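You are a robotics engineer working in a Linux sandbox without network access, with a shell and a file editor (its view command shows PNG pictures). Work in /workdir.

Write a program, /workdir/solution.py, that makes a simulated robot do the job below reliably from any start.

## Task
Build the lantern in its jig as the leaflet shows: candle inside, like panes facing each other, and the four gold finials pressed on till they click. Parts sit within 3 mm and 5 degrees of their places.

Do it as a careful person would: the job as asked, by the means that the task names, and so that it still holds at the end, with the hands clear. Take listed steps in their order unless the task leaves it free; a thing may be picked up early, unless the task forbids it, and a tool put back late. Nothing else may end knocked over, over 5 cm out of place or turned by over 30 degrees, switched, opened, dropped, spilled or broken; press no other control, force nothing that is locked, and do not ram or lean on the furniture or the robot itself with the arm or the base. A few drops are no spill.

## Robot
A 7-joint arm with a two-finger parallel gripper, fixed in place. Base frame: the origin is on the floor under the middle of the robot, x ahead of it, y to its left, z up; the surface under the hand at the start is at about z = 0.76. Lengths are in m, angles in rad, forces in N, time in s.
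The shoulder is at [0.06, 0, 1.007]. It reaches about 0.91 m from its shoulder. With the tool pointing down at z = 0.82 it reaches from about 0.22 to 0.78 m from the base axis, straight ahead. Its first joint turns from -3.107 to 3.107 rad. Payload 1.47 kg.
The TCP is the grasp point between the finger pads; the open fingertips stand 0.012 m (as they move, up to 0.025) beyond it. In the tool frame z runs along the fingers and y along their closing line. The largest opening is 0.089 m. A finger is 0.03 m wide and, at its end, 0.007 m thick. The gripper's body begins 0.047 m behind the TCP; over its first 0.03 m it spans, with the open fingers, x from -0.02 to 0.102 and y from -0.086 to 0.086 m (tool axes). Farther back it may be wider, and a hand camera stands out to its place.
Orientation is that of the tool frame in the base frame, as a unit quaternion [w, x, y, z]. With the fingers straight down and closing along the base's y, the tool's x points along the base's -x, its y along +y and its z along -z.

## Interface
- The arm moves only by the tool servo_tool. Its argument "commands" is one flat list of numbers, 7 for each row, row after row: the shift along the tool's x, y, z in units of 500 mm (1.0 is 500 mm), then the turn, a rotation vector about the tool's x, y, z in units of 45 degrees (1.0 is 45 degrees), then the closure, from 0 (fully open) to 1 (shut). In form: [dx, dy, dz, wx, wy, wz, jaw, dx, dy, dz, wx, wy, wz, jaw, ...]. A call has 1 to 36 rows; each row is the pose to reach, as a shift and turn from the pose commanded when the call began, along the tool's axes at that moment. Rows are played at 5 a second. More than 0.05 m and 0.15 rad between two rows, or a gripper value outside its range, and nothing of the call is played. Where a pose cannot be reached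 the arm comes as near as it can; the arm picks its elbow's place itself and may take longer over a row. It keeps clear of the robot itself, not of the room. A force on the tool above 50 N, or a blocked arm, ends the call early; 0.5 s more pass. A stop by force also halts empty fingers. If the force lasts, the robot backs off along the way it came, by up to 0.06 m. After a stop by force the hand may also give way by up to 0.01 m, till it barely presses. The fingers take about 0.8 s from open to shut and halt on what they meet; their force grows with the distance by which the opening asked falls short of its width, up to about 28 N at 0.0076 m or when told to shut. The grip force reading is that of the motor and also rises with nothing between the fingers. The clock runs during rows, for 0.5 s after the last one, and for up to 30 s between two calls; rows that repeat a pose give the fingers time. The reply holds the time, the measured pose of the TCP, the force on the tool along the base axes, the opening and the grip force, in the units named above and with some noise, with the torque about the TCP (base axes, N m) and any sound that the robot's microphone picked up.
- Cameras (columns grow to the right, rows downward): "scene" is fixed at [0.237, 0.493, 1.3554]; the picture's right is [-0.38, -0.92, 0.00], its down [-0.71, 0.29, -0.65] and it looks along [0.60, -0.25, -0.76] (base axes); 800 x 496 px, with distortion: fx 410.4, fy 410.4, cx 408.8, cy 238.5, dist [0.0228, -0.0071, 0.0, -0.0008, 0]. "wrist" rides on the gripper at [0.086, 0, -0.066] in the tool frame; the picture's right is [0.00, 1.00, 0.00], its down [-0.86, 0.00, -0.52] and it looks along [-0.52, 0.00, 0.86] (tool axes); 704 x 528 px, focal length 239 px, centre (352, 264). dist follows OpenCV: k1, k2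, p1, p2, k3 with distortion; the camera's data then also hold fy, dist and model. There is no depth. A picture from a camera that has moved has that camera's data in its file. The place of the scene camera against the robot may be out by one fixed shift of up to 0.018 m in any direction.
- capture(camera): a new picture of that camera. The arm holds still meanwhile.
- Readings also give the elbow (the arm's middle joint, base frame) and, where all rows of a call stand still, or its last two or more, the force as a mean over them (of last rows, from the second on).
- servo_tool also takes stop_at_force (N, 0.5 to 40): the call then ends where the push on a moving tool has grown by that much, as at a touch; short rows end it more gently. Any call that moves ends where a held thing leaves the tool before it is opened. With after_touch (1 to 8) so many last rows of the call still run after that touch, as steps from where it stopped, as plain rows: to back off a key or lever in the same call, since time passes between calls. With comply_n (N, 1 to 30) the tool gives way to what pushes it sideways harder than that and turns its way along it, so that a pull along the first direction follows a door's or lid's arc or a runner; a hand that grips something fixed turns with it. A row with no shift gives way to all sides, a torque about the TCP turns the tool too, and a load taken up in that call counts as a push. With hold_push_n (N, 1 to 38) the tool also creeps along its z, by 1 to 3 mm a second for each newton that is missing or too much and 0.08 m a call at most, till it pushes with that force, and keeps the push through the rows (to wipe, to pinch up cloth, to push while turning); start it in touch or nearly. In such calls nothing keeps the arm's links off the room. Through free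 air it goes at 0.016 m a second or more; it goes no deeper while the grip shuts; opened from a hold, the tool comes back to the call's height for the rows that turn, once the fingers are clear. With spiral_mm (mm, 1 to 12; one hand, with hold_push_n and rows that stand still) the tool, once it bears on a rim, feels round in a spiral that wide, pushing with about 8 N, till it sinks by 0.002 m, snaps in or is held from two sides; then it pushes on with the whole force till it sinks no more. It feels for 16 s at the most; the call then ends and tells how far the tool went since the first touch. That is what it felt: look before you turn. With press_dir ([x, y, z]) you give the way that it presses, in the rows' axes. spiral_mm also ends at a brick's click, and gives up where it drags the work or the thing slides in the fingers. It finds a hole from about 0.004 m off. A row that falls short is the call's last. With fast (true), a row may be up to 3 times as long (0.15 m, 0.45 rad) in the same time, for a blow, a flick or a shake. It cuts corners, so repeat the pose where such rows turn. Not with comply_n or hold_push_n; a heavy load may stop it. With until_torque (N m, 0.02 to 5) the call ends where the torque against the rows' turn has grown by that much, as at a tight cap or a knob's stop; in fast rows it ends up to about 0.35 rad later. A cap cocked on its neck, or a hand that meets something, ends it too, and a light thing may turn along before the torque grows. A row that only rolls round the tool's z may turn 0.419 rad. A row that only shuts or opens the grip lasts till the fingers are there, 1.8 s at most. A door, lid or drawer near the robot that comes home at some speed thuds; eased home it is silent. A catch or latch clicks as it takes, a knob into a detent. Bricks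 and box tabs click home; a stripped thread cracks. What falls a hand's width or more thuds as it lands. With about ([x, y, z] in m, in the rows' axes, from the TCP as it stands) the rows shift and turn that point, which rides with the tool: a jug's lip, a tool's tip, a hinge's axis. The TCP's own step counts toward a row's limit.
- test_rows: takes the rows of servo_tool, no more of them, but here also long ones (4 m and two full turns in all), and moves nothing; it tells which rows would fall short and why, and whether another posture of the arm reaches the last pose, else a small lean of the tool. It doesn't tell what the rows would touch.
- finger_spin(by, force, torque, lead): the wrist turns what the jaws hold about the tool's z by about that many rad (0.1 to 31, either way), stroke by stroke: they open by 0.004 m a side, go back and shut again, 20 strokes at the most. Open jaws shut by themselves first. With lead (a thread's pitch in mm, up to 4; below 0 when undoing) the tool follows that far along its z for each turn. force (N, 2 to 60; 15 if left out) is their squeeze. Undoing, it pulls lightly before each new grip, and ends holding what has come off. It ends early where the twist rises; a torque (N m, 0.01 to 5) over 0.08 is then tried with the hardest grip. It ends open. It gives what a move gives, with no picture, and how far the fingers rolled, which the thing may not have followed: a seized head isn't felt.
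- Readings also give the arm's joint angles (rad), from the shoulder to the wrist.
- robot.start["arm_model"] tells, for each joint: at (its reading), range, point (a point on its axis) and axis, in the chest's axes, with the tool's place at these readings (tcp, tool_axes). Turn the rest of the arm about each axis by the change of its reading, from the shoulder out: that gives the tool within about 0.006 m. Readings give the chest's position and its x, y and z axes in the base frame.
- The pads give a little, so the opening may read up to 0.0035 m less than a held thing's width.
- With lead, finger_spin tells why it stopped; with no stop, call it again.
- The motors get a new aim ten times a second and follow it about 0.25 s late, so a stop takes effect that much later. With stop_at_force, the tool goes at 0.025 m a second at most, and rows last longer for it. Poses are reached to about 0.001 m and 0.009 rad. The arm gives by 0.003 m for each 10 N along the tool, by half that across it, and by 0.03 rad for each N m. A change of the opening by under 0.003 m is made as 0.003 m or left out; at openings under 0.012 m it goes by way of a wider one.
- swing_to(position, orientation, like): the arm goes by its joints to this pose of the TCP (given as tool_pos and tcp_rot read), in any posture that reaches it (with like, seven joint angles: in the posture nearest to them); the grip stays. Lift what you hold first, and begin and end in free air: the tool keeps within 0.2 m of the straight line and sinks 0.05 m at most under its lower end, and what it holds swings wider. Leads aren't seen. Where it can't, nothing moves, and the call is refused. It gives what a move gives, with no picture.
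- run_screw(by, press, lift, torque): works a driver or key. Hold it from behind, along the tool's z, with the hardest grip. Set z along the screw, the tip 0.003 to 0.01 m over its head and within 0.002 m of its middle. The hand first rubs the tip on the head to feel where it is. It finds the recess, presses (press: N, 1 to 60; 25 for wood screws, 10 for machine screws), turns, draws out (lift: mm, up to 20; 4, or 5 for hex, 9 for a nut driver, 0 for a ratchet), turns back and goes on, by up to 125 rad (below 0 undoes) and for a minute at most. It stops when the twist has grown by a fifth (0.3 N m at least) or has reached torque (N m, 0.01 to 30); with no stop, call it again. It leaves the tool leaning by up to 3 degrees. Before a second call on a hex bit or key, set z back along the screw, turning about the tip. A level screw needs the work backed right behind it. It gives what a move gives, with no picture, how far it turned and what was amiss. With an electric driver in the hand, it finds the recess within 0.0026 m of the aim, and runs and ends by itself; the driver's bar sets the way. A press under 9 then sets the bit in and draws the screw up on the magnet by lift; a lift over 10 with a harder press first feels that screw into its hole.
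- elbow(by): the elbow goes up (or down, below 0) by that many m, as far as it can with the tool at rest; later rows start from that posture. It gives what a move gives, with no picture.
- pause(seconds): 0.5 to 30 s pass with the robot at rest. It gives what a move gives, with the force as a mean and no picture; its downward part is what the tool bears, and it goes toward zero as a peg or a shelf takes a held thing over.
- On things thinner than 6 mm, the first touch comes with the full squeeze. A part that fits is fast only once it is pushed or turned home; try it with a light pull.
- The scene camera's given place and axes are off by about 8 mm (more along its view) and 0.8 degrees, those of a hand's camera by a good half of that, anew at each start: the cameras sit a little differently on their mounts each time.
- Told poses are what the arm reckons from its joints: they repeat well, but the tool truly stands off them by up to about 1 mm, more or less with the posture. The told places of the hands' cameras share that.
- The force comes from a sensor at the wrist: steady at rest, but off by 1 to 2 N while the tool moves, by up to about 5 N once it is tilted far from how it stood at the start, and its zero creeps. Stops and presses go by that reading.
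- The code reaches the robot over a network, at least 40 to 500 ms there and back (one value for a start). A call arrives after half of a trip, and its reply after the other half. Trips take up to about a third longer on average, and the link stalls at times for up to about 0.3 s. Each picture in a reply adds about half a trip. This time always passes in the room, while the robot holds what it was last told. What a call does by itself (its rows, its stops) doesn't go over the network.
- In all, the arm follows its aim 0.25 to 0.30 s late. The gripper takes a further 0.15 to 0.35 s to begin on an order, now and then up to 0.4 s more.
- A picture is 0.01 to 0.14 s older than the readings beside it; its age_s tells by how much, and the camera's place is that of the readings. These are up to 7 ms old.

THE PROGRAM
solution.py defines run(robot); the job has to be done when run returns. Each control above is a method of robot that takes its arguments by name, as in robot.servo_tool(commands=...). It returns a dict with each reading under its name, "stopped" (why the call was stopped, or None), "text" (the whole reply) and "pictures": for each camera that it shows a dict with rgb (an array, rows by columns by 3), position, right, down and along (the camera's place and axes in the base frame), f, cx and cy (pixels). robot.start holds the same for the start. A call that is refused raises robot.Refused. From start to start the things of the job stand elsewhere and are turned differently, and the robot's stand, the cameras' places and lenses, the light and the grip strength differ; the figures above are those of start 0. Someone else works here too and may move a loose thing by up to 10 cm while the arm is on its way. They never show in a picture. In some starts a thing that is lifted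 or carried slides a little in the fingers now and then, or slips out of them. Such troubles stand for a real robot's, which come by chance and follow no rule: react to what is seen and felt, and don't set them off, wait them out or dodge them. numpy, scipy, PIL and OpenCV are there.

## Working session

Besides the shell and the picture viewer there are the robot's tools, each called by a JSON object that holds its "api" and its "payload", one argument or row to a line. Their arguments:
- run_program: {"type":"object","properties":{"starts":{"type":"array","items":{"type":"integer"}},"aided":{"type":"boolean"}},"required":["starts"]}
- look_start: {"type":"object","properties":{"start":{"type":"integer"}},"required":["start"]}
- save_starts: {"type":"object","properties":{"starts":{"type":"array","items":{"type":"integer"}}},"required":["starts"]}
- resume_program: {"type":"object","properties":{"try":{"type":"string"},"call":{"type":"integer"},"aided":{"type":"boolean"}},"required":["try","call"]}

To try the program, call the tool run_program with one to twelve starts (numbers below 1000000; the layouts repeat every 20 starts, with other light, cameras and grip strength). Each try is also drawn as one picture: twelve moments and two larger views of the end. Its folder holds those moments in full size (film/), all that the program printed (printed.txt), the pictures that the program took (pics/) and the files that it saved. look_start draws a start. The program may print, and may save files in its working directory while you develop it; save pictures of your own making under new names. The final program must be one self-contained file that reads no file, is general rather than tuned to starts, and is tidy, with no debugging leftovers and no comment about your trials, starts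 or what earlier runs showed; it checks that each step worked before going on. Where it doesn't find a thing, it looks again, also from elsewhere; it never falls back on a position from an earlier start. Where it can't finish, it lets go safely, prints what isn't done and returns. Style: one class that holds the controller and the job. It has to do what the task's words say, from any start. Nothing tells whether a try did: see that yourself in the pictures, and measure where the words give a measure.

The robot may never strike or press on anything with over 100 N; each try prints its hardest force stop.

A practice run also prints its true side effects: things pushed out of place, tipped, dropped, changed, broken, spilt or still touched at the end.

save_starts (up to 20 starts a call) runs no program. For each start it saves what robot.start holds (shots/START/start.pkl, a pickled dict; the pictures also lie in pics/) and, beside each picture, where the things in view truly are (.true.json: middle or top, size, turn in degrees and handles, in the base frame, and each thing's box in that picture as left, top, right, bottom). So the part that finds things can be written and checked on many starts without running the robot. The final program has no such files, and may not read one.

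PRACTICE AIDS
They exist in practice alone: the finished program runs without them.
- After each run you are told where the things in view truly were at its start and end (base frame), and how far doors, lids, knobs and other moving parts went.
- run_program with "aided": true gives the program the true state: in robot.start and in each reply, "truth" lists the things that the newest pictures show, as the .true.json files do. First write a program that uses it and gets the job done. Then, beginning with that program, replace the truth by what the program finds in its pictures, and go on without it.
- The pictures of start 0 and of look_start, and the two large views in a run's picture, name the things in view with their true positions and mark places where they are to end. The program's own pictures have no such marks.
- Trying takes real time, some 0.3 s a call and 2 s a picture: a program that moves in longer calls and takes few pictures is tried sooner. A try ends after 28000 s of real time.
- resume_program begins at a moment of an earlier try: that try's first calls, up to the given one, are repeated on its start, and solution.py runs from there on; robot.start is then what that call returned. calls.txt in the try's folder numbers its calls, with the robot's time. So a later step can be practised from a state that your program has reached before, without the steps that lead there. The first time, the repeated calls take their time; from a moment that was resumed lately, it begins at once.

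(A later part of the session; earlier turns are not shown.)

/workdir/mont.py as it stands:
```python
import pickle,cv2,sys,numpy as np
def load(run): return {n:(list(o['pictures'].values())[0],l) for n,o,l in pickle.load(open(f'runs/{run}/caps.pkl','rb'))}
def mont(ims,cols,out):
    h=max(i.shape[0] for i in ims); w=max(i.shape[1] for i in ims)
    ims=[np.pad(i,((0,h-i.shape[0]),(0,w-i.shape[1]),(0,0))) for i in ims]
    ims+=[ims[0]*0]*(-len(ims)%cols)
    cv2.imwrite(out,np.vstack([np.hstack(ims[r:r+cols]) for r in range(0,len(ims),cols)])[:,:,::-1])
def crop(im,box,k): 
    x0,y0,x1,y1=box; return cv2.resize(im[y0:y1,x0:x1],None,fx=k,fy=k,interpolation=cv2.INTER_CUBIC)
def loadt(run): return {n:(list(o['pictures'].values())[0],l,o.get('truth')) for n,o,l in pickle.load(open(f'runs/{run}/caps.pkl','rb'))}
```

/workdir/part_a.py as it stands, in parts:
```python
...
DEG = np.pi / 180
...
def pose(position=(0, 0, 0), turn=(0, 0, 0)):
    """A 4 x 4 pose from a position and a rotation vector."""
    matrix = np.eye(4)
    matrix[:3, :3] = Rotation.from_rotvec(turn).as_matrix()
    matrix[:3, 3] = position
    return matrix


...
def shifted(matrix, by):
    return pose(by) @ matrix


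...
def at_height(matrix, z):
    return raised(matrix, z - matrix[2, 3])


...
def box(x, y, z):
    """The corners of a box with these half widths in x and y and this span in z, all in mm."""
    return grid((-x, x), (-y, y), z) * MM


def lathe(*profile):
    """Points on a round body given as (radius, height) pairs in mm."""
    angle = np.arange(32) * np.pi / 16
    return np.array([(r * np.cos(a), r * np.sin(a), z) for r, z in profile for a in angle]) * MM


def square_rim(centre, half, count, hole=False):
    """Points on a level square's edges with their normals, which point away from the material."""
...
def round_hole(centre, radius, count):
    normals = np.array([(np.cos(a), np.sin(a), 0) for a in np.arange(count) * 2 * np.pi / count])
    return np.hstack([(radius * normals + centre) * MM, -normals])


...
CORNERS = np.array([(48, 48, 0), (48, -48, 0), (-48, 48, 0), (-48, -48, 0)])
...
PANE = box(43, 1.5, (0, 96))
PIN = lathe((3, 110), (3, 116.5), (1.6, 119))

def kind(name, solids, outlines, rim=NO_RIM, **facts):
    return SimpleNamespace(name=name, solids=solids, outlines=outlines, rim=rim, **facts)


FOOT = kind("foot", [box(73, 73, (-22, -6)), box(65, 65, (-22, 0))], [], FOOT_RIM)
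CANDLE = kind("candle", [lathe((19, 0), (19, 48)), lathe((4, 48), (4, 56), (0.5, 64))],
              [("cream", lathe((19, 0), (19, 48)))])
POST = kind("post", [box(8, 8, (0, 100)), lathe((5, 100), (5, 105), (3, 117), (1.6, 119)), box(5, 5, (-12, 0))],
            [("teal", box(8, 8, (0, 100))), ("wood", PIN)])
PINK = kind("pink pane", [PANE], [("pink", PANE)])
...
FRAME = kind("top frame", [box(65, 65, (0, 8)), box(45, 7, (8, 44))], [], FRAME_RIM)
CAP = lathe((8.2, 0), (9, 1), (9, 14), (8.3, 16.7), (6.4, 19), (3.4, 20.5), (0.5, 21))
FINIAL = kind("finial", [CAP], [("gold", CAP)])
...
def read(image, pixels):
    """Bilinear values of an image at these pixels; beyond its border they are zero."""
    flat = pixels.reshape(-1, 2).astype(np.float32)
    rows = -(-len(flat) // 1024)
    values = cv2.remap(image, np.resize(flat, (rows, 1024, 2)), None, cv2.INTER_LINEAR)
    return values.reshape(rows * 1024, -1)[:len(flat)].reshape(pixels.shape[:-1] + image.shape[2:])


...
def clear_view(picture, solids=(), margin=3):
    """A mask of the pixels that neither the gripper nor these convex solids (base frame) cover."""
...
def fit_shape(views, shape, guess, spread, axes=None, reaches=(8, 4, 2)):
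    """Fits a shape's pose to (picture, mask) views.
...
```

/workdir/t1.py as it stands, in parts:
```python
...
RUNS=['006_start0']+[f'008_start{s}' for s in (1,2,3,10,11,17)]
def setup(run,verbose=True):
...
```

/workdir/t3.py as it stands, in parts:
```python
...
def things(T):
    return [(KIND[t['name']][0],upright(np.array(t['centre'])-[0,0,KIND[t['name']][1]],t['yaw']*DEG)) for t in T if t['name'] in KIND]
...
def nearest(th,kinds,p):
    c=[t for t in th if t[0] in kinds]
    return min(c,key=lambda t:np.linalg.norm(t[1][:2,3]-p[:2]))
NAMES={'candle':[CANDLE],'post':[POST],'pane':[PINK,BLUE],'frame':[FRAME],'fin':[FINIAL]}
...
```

View /workdir/v/m.png

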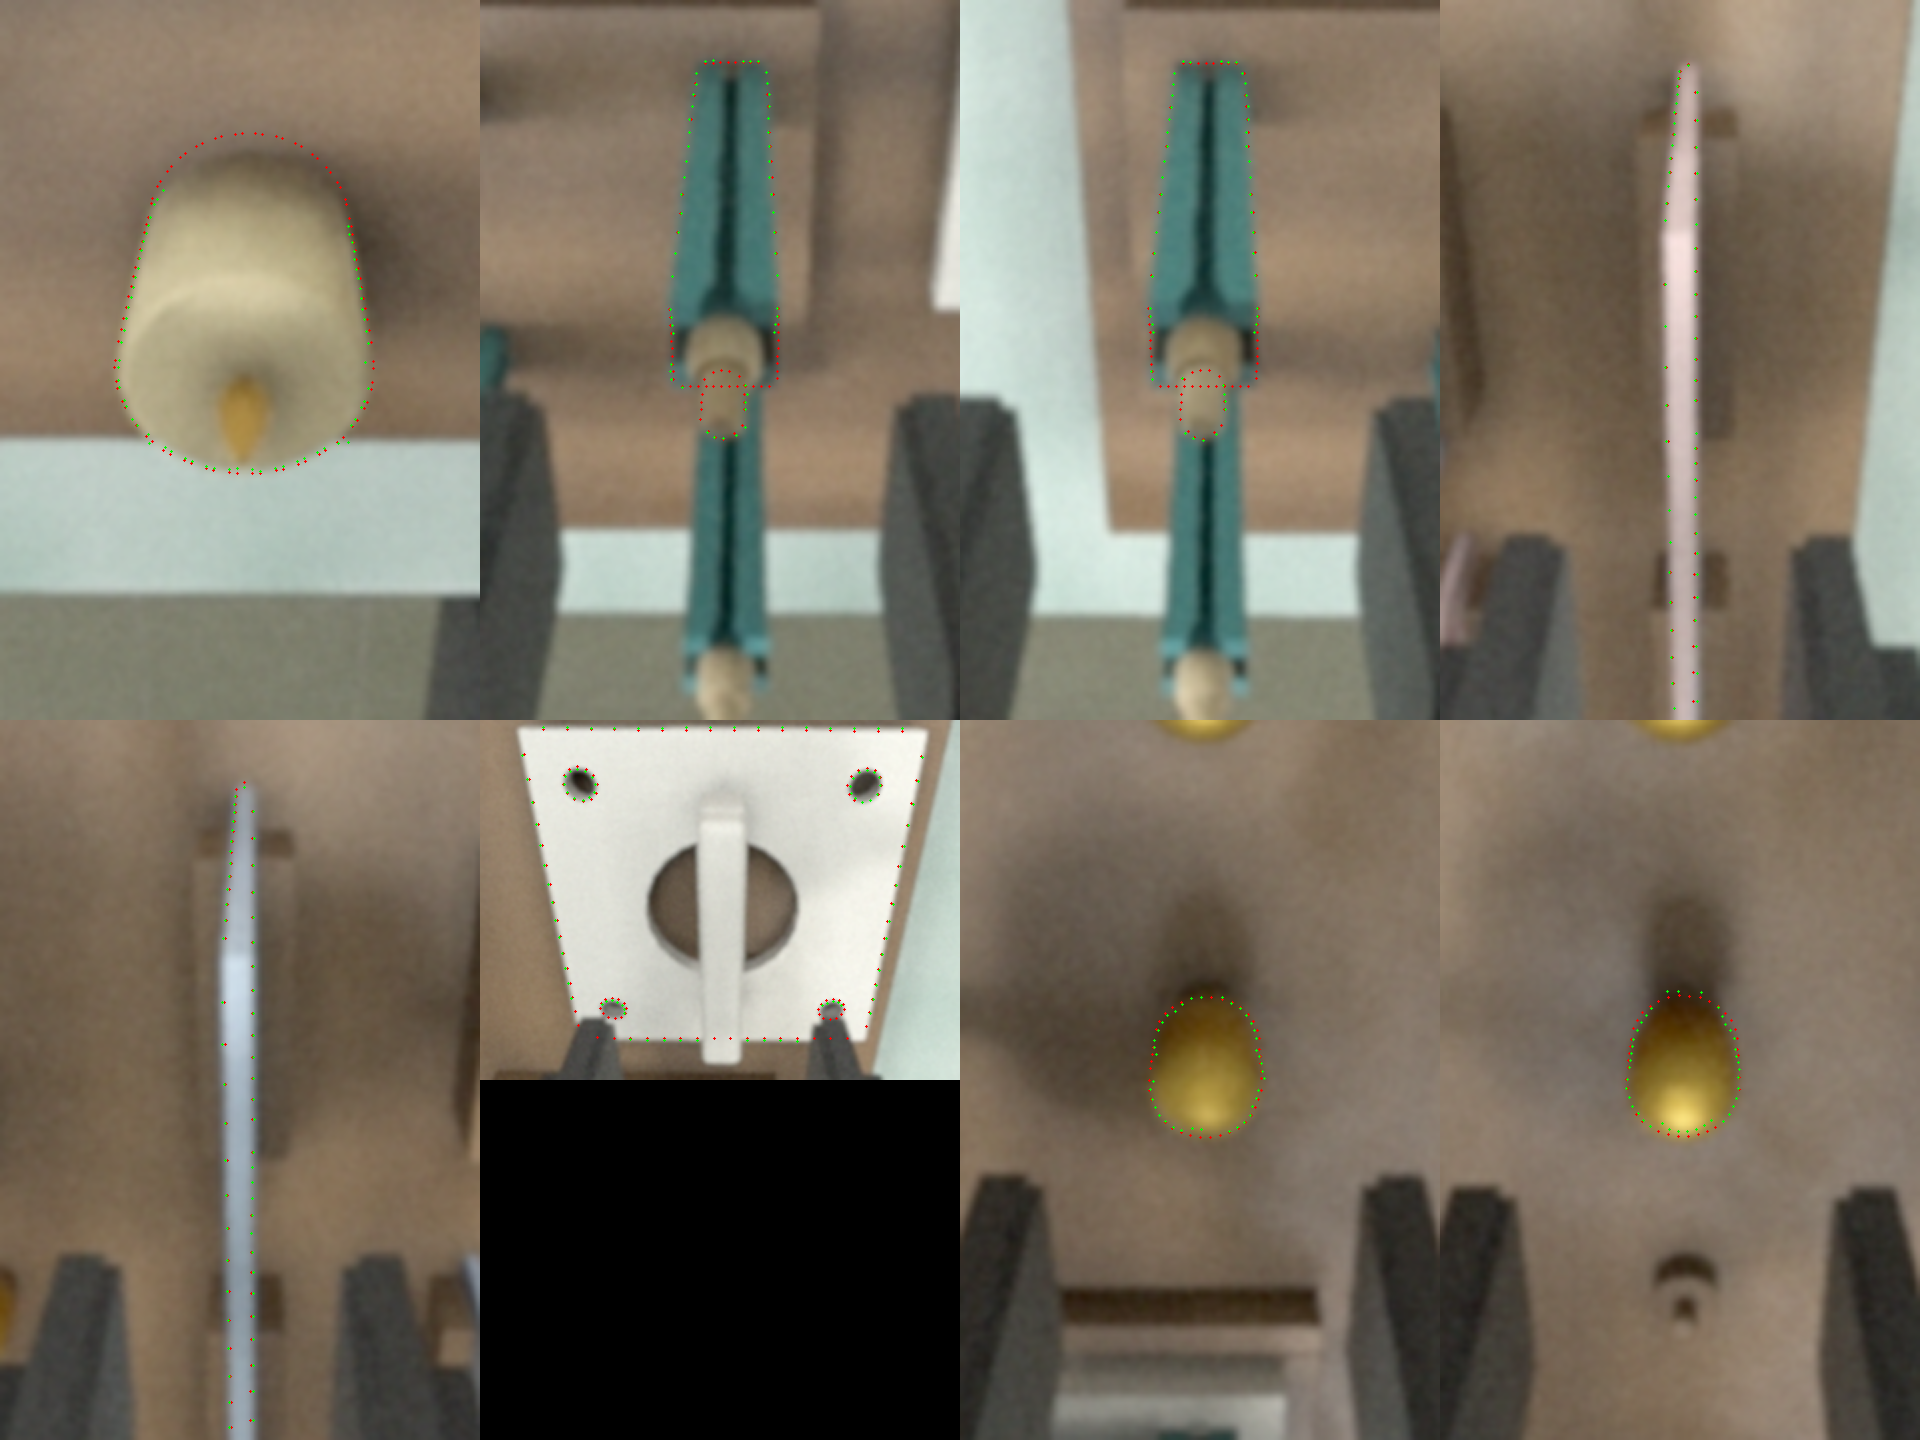

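```bash
cd /workdir; cat > t4.py <<'E'
from t3 import *
import part_a
S=[setup(r,False) for r in RUNS if r not in('008_start10',)]
def test(base,shape,stages,views=None):
    out={}
    for D,F,foot,pic in S:
        off=foot[:3,3]-F
        for n in D:
            b,_,st=n.partition('_')
            if b.rstrip('0123')!=base or st not in stages: continue
            p=pic(n); k,P=nearest(things(D[n][2]),NAMES[base],p.tool[:3,3])
            z={'post':.813,'fin':.808}.get(base)
            if z: P=at_height(P,z)
            G=shifted(P,off); mask=clear_view(p)
            r=fit_shape([(p,mask)],shape,G,[.004,.004,0,0,0,(0 if k in(CANDLE,FINIAL) else 3*DEG)],reaches=(4,2,2))
            out.setdefault(st,[]).append(np.r_[((r.pose[:3,3]-G[:3,3])@p.tool[:3,:3])[:2]*1e3,r.share,r.matched])
    return '  '.join(f'{k}: {np.median(v,0)} sd {np.std(v,0)[:2]}' for k,v in out.items())
for h in (44,45,46,47):
    print(h,test('candle',kind('c',[],[('cream',lathe((19,0),(19,h-1),(18,h)))]),('far','look','pre','grip')))
for h in (99,100,101):
  for tip in (118,119):
    print(h,tip,test('post',kind('c',[],[('teal',box(8,8,(0,h))),('wood',lathe((3,110),(3,tip-2.5),(1.6,tip)))]),('look','pre','grip')))
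  print(h,test('post',kind('c',[],[('teal',box(8,8,(0,h)))]),('look','pre','grip')))
for r in (5.2,5.4,5.6,5.8):
    print(r,test('frame',kind('c',[],[],np.vstack([square_rim((0, 0, 8), 65, 16)] + [round_hole(c + (0, 0, 8), r, 12) for c in CORNERS])),('far','look','pre','grip')))
for prof in [((8.2, 0), (9, 1), (9, 14), (8.3, 16.7), (6.4, 19), (3.4, 20.5), (0.5, 21)),((9,0),(9,12),(8.3,15.4),(6.4,18.4),(3.4,20.3),(.5,21)),((9,0),(9,12),(7.8,15.4),(5.4,18.4),(2.4,20.3),(.5,21)),((9,0),(9,14),(6.5,18),(3,20.5))]:
    print(test('fin',kind('c',[],[('gold',lathe(*prof))]),('look','pre','grip')))
print(test('pane',PINK,('look','pre','grip')))
E
python t4.py
```

```text
44 far: [-0.61 -0.35  0.85 38.  ] sd [0.19 0.21]  look: [-0.83 -0.15  0.75 69.  ] sd [0.23 0.13]  pre: [-2.17 -0.12  0.48 54.5 ] sd [0.54 0.22]  grip: [-2.83  0.06  0.34 24.5 ] sd [1.   0.29]
45 far: [-0.25 -0.34  0.86 38.5 ] sd [0.18 0.21]  look: [-0.17 -0.13  0.73 67.  ] sd [0.23 0.13]  pre: [-1.34 -0.1   0.5  57.5 ] sd [0.41 0.22]  grip: [-1.42  0.1   0.36 26.  ] sd [0.45 0.21]
46 far: [ 0.12 -0.33  0.85 38.5 ] sd [0.16 0.21]  look: [ 0.5  -0.11  0.72 66.  ] sd [0.23 0.12]  pre: [-0.   -0.08  0.48 56.  ] sd [0.42 0.22]  grip: [-0.17  0.1   0.32 24.5 ] sd [0.22 0.2 ]
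47 far: [ 0.49 -0.33  0.85 39.  ] sd [0.15 0.2 ]  look: [ 1.21 -0.09  0.7  64.5 ] sd [0.24 0.12]  pre: [ 1.34 -0.03  0.43 52.  ] sd [0.48 0.23]  grip: [ 1.26  0.06  0.3  23.5 ] sd [0.68 0.22]
99 118 look: [-1.03  0.06  0.74 65.5 ] sd [0.3 0.2]  pre: [-0.88 -0.02  0.67 77.  ] sd [0.65 0.17]  grip: [-0.58 -0.02  0.57 42.5 ] sd [0.66 0.41]
99 119 look: [-0.52  0.06  0.72 63.  ] sd [0.27 0.19]  pre: [-0.98 -0.04  0.72 84.5 ] sd [0.49 0.17]  grip: [-0.96 -0.04  0.64 48.  ] sd [0.27 0.41]
99 look: [-0.71  0.04  0.75 52.  ] sd [0.36 0.22]  pre: [-0.84 -0.04  0.74 56.5 ] sd [0.24 0.18]  grip: [-0.71 -0.1   0.61 22.  ] sd [0.27 0.27]
100 118 look: [-0.8   0.06  0.74 64.5 ] sd [0.27 0.2 ]  pre: [-0.79 -0.01  0.67 77.  ] sd [0.51 0.17]  grip: [-0.58 -0.03  0.58 43.  ] sd [0.67 0.41]
100 119 look: [-0.5   0.05  0.74 66.  ] sd [0.26 0.19]  pre: [-0.99 -0.03  0.71 83.  ] sd [0.5  0.17]  grip: [-0.99 -0.04  0.63 48.5 ] sd [0.25 0.41]
100 look: [-0.58  0.03  0.78 54.  ] sd [0.26 0.21]  pre: [-0.76 -0.04  0.73 56.  ] sd [0.25 0.18]  grip: [-0.72 -0.1   0.61 22.  ] sd [0.27 0.27]
101 118 look: [-0.53  0.05  0.7  61.5 ] sd [0.31 0.2 ]  pre: [-0.48 -0.02  0.66 77.  ] sd [0.3  0.18]  grip: [-0.58 -0.03  0.58 42.  ] sd [0.68 0.41]
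101 119 look: [-0.34  0.04  0.74 65.5 ] sd [0.26 0.2 ]  pre: [-0.6  -0.02  0.69 82.  ] sd [0.23 0.18]  grip: [-0.93 -0.04  0.63 47.5 ] sd [0.3  0.41]
101 look: [-0.26  0.04  0.78 54.  ] sd [0.26 0.21]  pre: [-0.4  -0.03  0.74 57.  ] sd [0.23 0.18]  grip: [-0.72 -0.1   0.61 22.  ] sd [0.28 0.27]
5.2 far: [ -0.02   0.09   0.98 110.  ] sd [0.26 0.23]  look: [ 0.21  0.02  0.91 82.  ] sd [0.25 0.17]  pre: [-0.1  -0.09  0.83 60.  ] sd [0.2  0.14]  grip: [ 0.03 -0.13  0.83 70.  ] sd [0.15 0.11]
5.4 far: [ -0.04   0.1    0.98 110.  ] sd [0.25 0.22]  look: [ 0.15  0.02  0.95 83.  ] sd [0.24 0.17]  pre: [-0.13 -0.09  0.94 68.  ] sd [0.19 0.14]  grip: [-0.02 -0.15  0.91 76.5 ] sd [0.15 0.11]
5.6 far: [ -0.05   0.1    0.99 110.5 ] sd [0.25 0.22]  look: [ 0.09  0.03  0.98 82.5 ] sd [0.24 0.17]  pre: [-0.16 -0.09  0.97 70.5 ] sd [0.19 0.14]  grip: [-0.07 -0.15  0.97 81.5 ] sd [0.14 0.11]
5.8 far: [ -0.06   0.1    0.99 110.5 ] sd [0.25 0.23]  look: [ 0.05  0.03  0.98 83.  ] sd [0.24 0.18]  pre: [-0.19 -0.09  0.97 70.5 ] sd [0.18 0.14]  grip: [-0.11 -0.14  0.98 82.  ] sd [0.14 0.11]
look: [-0.21  0.05  0.81 35.5 ] sd [0.38 0.21]  pre: [-0.58  0.21  0.86 49.  ] sd [0.27 0.16]  grip: [-0.71 -0.14  0.7  15.  ] sd [0.46 0.46]
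look: [-1.05  0.05  0.83 34.  ] sd [0.33 0.21]  pre: [-1.64  0.19  0.84 47.5 ] sd [0.27 0.16]  grip: [-1.7  -0.09  0.71 16.  ] sd [0.41 0.44]
look: [-1.37  0.05  0.79 33.  ] sd [0.36 0.21]  pre: [-1.95  0.18  0.83 45.5 ] sd [0.31 0.16]  grip: [-1.64 -0.14  0.75 17.  ] sd [0.42 0.47]
look: [-1.    0.05  0.82 35.  ] sd [0.39 0.2 ]  pre: [-1.6   0.2   0.85 49.5 ] sd [0.27 0.16]  grip: [-1.57 -0.1   0.72 16.5 ] sd [0.42 0.46]
look: [-0.84  0.1   0.58 34.5 ] sd [1.14 2.26]  pre: [-0.98  0.05  0.56 33.5 ] sd [0.71 1.31]  grip: [-1.1   0.19  0.57 17.  ] sd [0.84 1.5 ]
```

```bash
cd /workdir; python - <<'E'
s=open('part_a.py').read()
s=s.replace("PIN = lathe((3, 110), (3, 116.5), (1.6, 119))","PIN = lathe((3, 109), (3, 115.5), (1.6, 118))")
s=s.replace("""CANDLE = kind("candle", [lathe((19, 0), (19, 48)), lathe((4, 48), (4, 56), (0.5, 64))],
              [("cream", lathe((19, 0), (19, 48)))])""","""CANDLE = kind("candle", [lathe((19, 0), (19, 46)), lathe((4, 46), (4, 56), (0.5, 64))],
              [("cream", lathe((19, 0), (19, 45), (18, 46)))])""")
s=s.replace("lathe((5, 100), (5, 105), (3, 117), (1.6, 119)), box(5, 5, (-12, 0))","lathe((5, 100), (5, 105), (3, 116), (1.6, 118)), box(5, 5, (-13, 0))")
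s=s.replace("CAP = lathe((8.2, 0), (9, 1), (9, 14), (8.3, 16.7), (6.4, 19), (3.4, 20.5), (0.5, 21))","CAP = lathe((8.2, 0), (9, 1), (9, 14.5), (8.3, 17.2), (6.4, 19.5), (3.4, 21), (0.5, 21.5))")
open('part_a.py','w').write(s)
s=open('t3.py').read().replace(".0535",".0525"); open('t3.py','w').write(s)
E
cat > t5.py <<'E'
from t3 import *
import pickle
S=[setup(r,False) for r in RUNS if r not in('008_start10','008_start3')]
out={}
for D,F,foot,pic in S:
    off=foot[:3,3]-F
    for n in D:
        b,_,st=n.partition('_')
        if b.rstrip('0123')!='pane' or st not in ('look','pre','grip'): continue
        p=pic(n); th=things(D[n][2]); k,P=nearest(th,NAMES['pane'],p.tool[:3,3])
        G=shifted(P,off); mask=clear_view(p)
        r=fit_shape([(p,mask)],k,G,[.004,.004,0,0,0,3*DEG],reaches=(4,2,2))
        out.setdefault(st,[]).append(np.r_[((r.pose[:3,3]-G[:3,3])@p.tool[:3,:3])*1e3,r.share,r.matched])
        if n in('pane0_look','pane2_look'):
            k,P=nearest(th,NAMES['pane'],p.tool[:3,3]-[.06,0,0]); G=shifted(P,off)
            r=fit_shape([(p,mask)],k,G,[.004,.004,0,0,0,3*DEG],reaches=(4,2,2))
            out.setdefault('oblique',[]).append(np.r_[((r.pose[:3,3]-G[:3,3])@p.tool[:3,:3])*1e3,r.share,r.matched])
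for k,v in out.items(): print(k,np.median(v,0),np.std(v,0),np.min(v,0),np.max(v,0))
for r in RUNS:
    D,F,foot,pic=setup(r,False); print(r,pic('survey').white)
for s in range(20):
    st=pickle.load(open(f'shots/{s}/start.pkl','rb')); import json,glob
    T=json.load(open(glob.glob(f'shots/{s}/pics/*scene*.true.json')[0]))
    T=T if isinstance(T,list) else T['things']
    w=st['pictures']['wrist']['rgb']
    print(s,st['tool_pos'],st['tcp_rot'],st['chest position'],[t['centre'] for t in T if 'foot' in t['name']],np.percentile(w.reshape(-1,3),99,axis=0))
E
python t5.py
```

```text
look [-0.73 -0.09  0.    1.   59.  ] [0.46 0.27 0.   0.06 3.75] [-1.34 -0.68 -0.    0.76 45.  ] [ 0.17  0.39  0.    1.   59.  ]
oblique [ 0.11 -0.34 -0.    0.69 41.  ] [0.29 0.14 0.   0.02 0.98] [-0.34 -0.59 -0.    0.68 40.  ] [ 0.62 -0.18  0.    0.73 43.  ]
pre [-0.88 -0.19  0.    0.98 59.5 ] [0.35 0.23 0.   0.08 4.8 ] [-1.58 -0.53 -0.    0.68 41.  ] [-0.36  0.34  0.01  1.   61.  ]
grip [-1.41  0.08  0.    1.   29.  ] [0.25 0.75 0.   0.06 1.86] [-1.72 -2.18 -0.01  0.79 23.  ] [-0.84  1.45  0.01  1.   30.  ]
006_start0 [216.56 213.56 201.25]
008_start1 [210.5  211.11 198.16]
008_start2 [231.45 226.42 205.58]
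008_start3 [204.42 197.24 184.45]
008_start10 [234.35 219.46 198.81]
008_start11 [233.25 232.22 219.55]
008_start17 [195.86 196.83 181.76]
0 [0.4308, 0.316, 1.0622] [0.0, 0.0, 1.0, 0.0] [-0.0002, -0.0001, 1.0071] [[0.42, 0.07, 0.811]] [255. 255. 247.]
1 [0.4355, -0.1693, 1.0832] [0.0, 0.0, 1.0, 0.0] [-0.0001, 0.0001, 1.007] [[0.42, 0.12, 0.811]] [255. 255. 245.]
2 [0.2976, -0.3716, 1.057] [0.0, 0.0, 1.0, 0.0] [0.0002, -0.0001, 1.0069] [[0.47, -0.08, 0.811]] [252. 250. 239.]
3 [0.3753, -0.0679, 1.1286] [0.0, 0.001, 1.0, 0.0] [0.0001, 0.0001, 1.007] [[0.42, 0.02, 0.811]] [215. 209. 198.]
4 [0.3813, 0.0956, 1.111] [0.002, 0.0, 1.0, 0.0] [-0.0001, -0.0, 1.0071] [[0.47, 0.07, 0.811]] [241. 245. 239.]
5 [0.3959, -0.0038, 1.1144] [0.0, 0.0, 1.0, 0.0] [-0.0001, 0.0, 1.007] [[0.52, -0.03, 0.811]] [225. 222. 207.]
6 [0.3789, 0.3026, 1.1059] [0.001, 0.0, 1.0, 0.0] [0.0, -0.0, 1.0069] [] [247. 244. 232.]
7 [0.3674, 0.086, 1.0749] [0.001, 0.0, 1.0, 0.002] [-0.0001, -0.0, 1.007] [[0.42, 0.07, 0.811]] [241. 235. 221.]
8 [0.3387, 0.1963, 1.125] [0.0, 0.0, 1.0, 0.0] [0.0, 0.0001, 1.007] [[0.52, 0.12, 0.811]] [254. 255. 255.]
9 [0.4627, -0.0174, 1.1359] [0.0, 0.0, 1.0, 0.0] [0.0, 0.0, 1.0071] [[0.42, 0.02, 0.811]] [220. 221. 208.]
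10 [0.262, 0.399, 1.093] [0.0, -0.001, 1.0, 0.0] [-0.0001, 0.0, 1.0073] [] [255. 255. 246.]
11 [0.4285, -0.1755, 1.0445] [0.0, 0.0, 1.0, 0.0] [0.0001, 0.0001, 1.0069] [[0.47, -0.03, 0.811]] [244. 245. 240.]
12 [0.4172, -0.3336, 1.0444] [0.0, 0.0, 1.0, 0.0] [-0.0001, 0.0001, 1.0071] [[0.47, 0.02, 0.811]] [255. 255. 254.]
13 [0.3421, 0.3116, 1.1443] [0.0, 0.0, 1.0, 0.0] [-0.0, -0.0, 1.007] [] [246. 246. 232.]
14 [0.3401, 0.1945, 1.1318] [0.0, 0.001, 1.0, 0.0] [0.0001, 0.0, 1.0071] [[0.52, 0.07, 0.811]] [217. 210. 197.]
15 [0.337, 0.3609, 1.1418] [0.0, 0.0, 1.0, 0.0] [0.0003, -0.0, 1.007] [] [255. 253. 242.]
16 [0.4492, -0.111, 1.0445] [-0.001, 0.001, 1.0, 0.001] [0.0001, 0.0, 1.007] [[0.47, -0.03, 0.811]] [234. 229. 220.]
17 [0.3799, 0.0948, 1.1215] [0.0, 0.0, 1.0, 0.0] [-0.0001, 0.0, 1.007] [[0.42, -0.08, 0.811]] [210. 210. 200.]
18 [0.3778, 0.1022, 1.1116] [0.0, 0.0, 1.0, 0.0] [0.0001, 0.0001, 1.007] [[0.52, 0.07, 0.811]] [242. 240. 228.]
19 [0.3844, -0.3627, 1.0852] [-0.001, -0.001, 1.0, 0.0] [-0.0, 0.0001, 1.0071] [[0.47, -0.03, 0.811]] [255. 255. 249.]
```

```bash
cd /workdir; df -h . | tail -1; du -sh runs; ls runs; ls runs/008_start1 runs/008_start1/pics | head -30; head -c 600 runs/008_start1/calls.txt; python - <<'E'
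import pickle,cv2,numpy as np,glob
L=pickle.load(open('runs/008_start1/caps.pkl','rb'))
f=sorted(glob.glob('runs/008_start1/pics/*wrist.png')); print(len(f),len(L),f[:3])
a=L[0][1]['pictures']['wrist']; print({k:v for k,v in a.items() if k!='rgb'})
for g in f[:3]: print(g,np.abs(cv2.imread(g)[:,:,::-1].astype(int)-a['rgb']).max())
E
grep -h '!!!' runs/008*/printed.txt | cut -c1-200
```

```text
/dev/vda        252G  2.8G   79G   4% /
1.3G	runs
002_start1
003_start1
004_start1
005_start0
006_start0
007_start0
008_start1
008_start10
008_start11
008_start17
008_start2
008_start3
runs/008_start1:
calls.txt
caps.pkl
film
film.png
pics
printed.txt
solution.py

runs/008_start1/pics:
000_scene.json
000_scene.png
000_wrist.json
000_wrist.png
002_wrist.json
002_wrist.png
008_wrist.json
008_wrist.png
014_wrist.json
014_wrist.png
019_wrist.json
019_wrist.png
025_wrist.json
025_wrist.png
029_wrist.json
029_wrist.png
036_wrist.json
036_wrist.png
040_wrist.json
040_wrist.png
1 3.6 s swing_to
2 3.7 s capture
3 4.6 s servo_tool
4 5.8 s servo_tool
5 7.6 s servo_tool
6 8.4 s servo_tool
7 8.5 s capture
8 9.4 s servo_tool
9 10.2 s servo_tool
10 11.2 s servo_tool
11 12.4 s servo_tool
12 12.5 s capture
13 13.8 s servo_tool
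14 15.2 s servo_tool
15 16.4 s servo_tool
16 16.5 s capture
17 17.8 s servo_tool
18 21.1 s servo_tool
19 21.9 s servo_tool
20 22.7 s servo_tool
21 22.8 s capture
22 23.7 s servo_tool
23 25.7 s servo_tool
24 26.5 s servo_tool
25 26.6 s capture
26 27.5 s servo_tool
27 31.3 s servo_tool
28 35.1 s servo_tool
29 35.9 s servo_tool
30 36.0 s capture
31 36.9 s 105 104 ['runs/008_start1/pics/000_wrist.png', 'runs/008_start1/pics/002_wrist.png', 'runs/008_start1/pics/008_wrist.png']
{'position': array([0.5366, 0.0301, 1.1858]), 'right': array([ 9.0e-04, -1.0e+00,  2.5e-03]), 'down': array([-8.577e-01,  5.000e-04,  5.141e-01]), 'along': array([-0.5141, -0.0026, -0.8577]), 'f': 239.3, 'cx': 352.0, 'cy': 264.0, 'age_s': 0.086}
runs/008_start1/pics/000_wrist.png 236
runs/008_start1/pics/002_wrist.png 0
runs/008_start1/pics/008_wrist.png 244
!!! 367.1 snap None [0.47, 0.1679, 0.9752] 0.0 16.8
!!! 401.9 snap None [0.4706, 0.0726, 0.9752] 0.0 17.5
!!! 436.0 snap None [0.375, 0.1699, 0.9754] 0.0 17.1
!!! 471.9 snap None [0.375, 0.0731, 0.9752] 0.0 17.2
!!! 153.4 None stopped in row 2: the force on the tool passed its limit at 58 N (the readings are from after the stop); the commanded pose is now the measured one [0.5491, 0.4111, 0.9055] 0.0563 1.9
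!!! 162.9 None stopped in row 3: the held thing left the tool; the commanded pose is now the measured one [0.5482, 0.4116, 1.0101] 0.0304 10.5
!!! 346.0 None stopped in row 3: the held thing left the tool; the commanded pose is now the measured one [0.4711, -0.0262, 0.8556] 0.0 20.8
!!! 447.7 snap None [0.5207, 0.0183, 0.9753] 0.0 21.7
!!! 490.6 snap None [0.5206, -0.0788, 0.9753] 0.0 22.0
!!! 533.8 snap None [0.4249, 0.0186, 0.9754] 0.0 22.4
!!! 577.7 snap None [0.4242, -0.0793, 0.9754] 0.0 21.9
!!! 378.8 snap None [0.4707, -0.033, 0.9755] 0.0 19.2
!!! 413.9 snap None [0.4714, -0.1291, 0.9754] 0.0 19.5
!!! 452.9 snap None [0.3758, -0.0314, 0.9756] 0.0 19.2
!!! 488.6 snap None [0.3756, -0.1292, 0.9754] 0.0 19.3
!!! 414.1 snap None [0.5205, -0.0321, 0.9753] 0.0 20.5
!!! 453.9 snap None [0.5195, -0.1279, 0.9755] 0.0 20.9
!!! 492.8 snap None [0.4238, -0.032, 0.9754] 0.0 19.7
!!! 534.8 snap None [0.4251, -0.1289, 0.9756] 0.0 19.6
!!! 469.8 snap None [0.4714, 0.0684, 0.9753] 0.0 20.8
```

```bash
cd /workdir; python - <<'E'
from mont import *
D=loadt('008_start10')
for n in ('fin0_look','fin0_pre','fin0_grip','fin0_hover','fin1_look'):
    print(n,D[n][1]['tool_pos'],D[n][1]['grip_width'],[(t['centre'],t['tilt']) for t in D[n][2] if 'finial' in t['name']])
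mont([D[n][0]['rgb'] for n in ('fin0_look','fin0_grip','fin1_look')],3,'v/m.png')
D=loadt('008_start1'); print(D['post0_in'][1]['text'][:400])
E
```

```text
fin0_look [0.5197, -0.0202, 0.8856] 0.036 [([0.471, -0.026, 0.809], 90), ([0.52, -0.082, 0.818], 0), ([0.52, -0.144, 0.818], 0), ([0.52, -0.206, 0.818], 0)]
fin0_pre [0.4714, -0.0263, 0.8379] 0.036 [([0.471, -0.026, 0.809], 90), ([0.52, -0.082, 0.818], 0), ([0.52, -0.144, 0.818], 0), ([0.52, -0.206, 0.818], 0)]
fin0_grip [0.4729, -0.0267, 0.8468] 0.0 [([0.477, -0.025, 0.81], 122), ([0.52, -0.082, 0.818], 0), ([0.52, -0.144, 0.818], 0), ([0.52, -0.206, 0.818], 0)]
fin0_hover [0.6177, 0.1674, 0.9856] 0.0 [([0.471, -0.025, 0.809], 90), ([0.52, -0.082, 0.818], 0), ([0.52, -0.144, 0.818], 0), ([0.52, -0.206, 0.818], 0)]
fin1_look [0.52, -0.0819, 0.8852] 0.036 [([0.471, -0.025, 0.809], 90), ([0.52, -0.082, 0.818], 0), ([0.52, -0.144, 0.818], 0), ([0.52, -0.206, 0.818], 0)]
t: 98.3
tool_pos: [0.4684, 0.1679, 0.9079]
tcp_rot: [0.001, 1.0, 0.001, -0.001]
wrist_force: [-1.3, -0.8, 4.1]
torque: [0.02, 0.08, 0.01]
grip_width: 0.016
grasp_force: 23.5
joint angles: [0.136, -0.019, 0.253, 2.241, 0.005, 0.922, 0.384]
elbow: [0.1028, 0.0189, 1.3009]
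joints allow a turn about the tool's z of: [2.618, -3.316]
chest position: [-0.0002, 0.0001, 1.007]
chest axes: [[1.0, 0.0, 0.000
```

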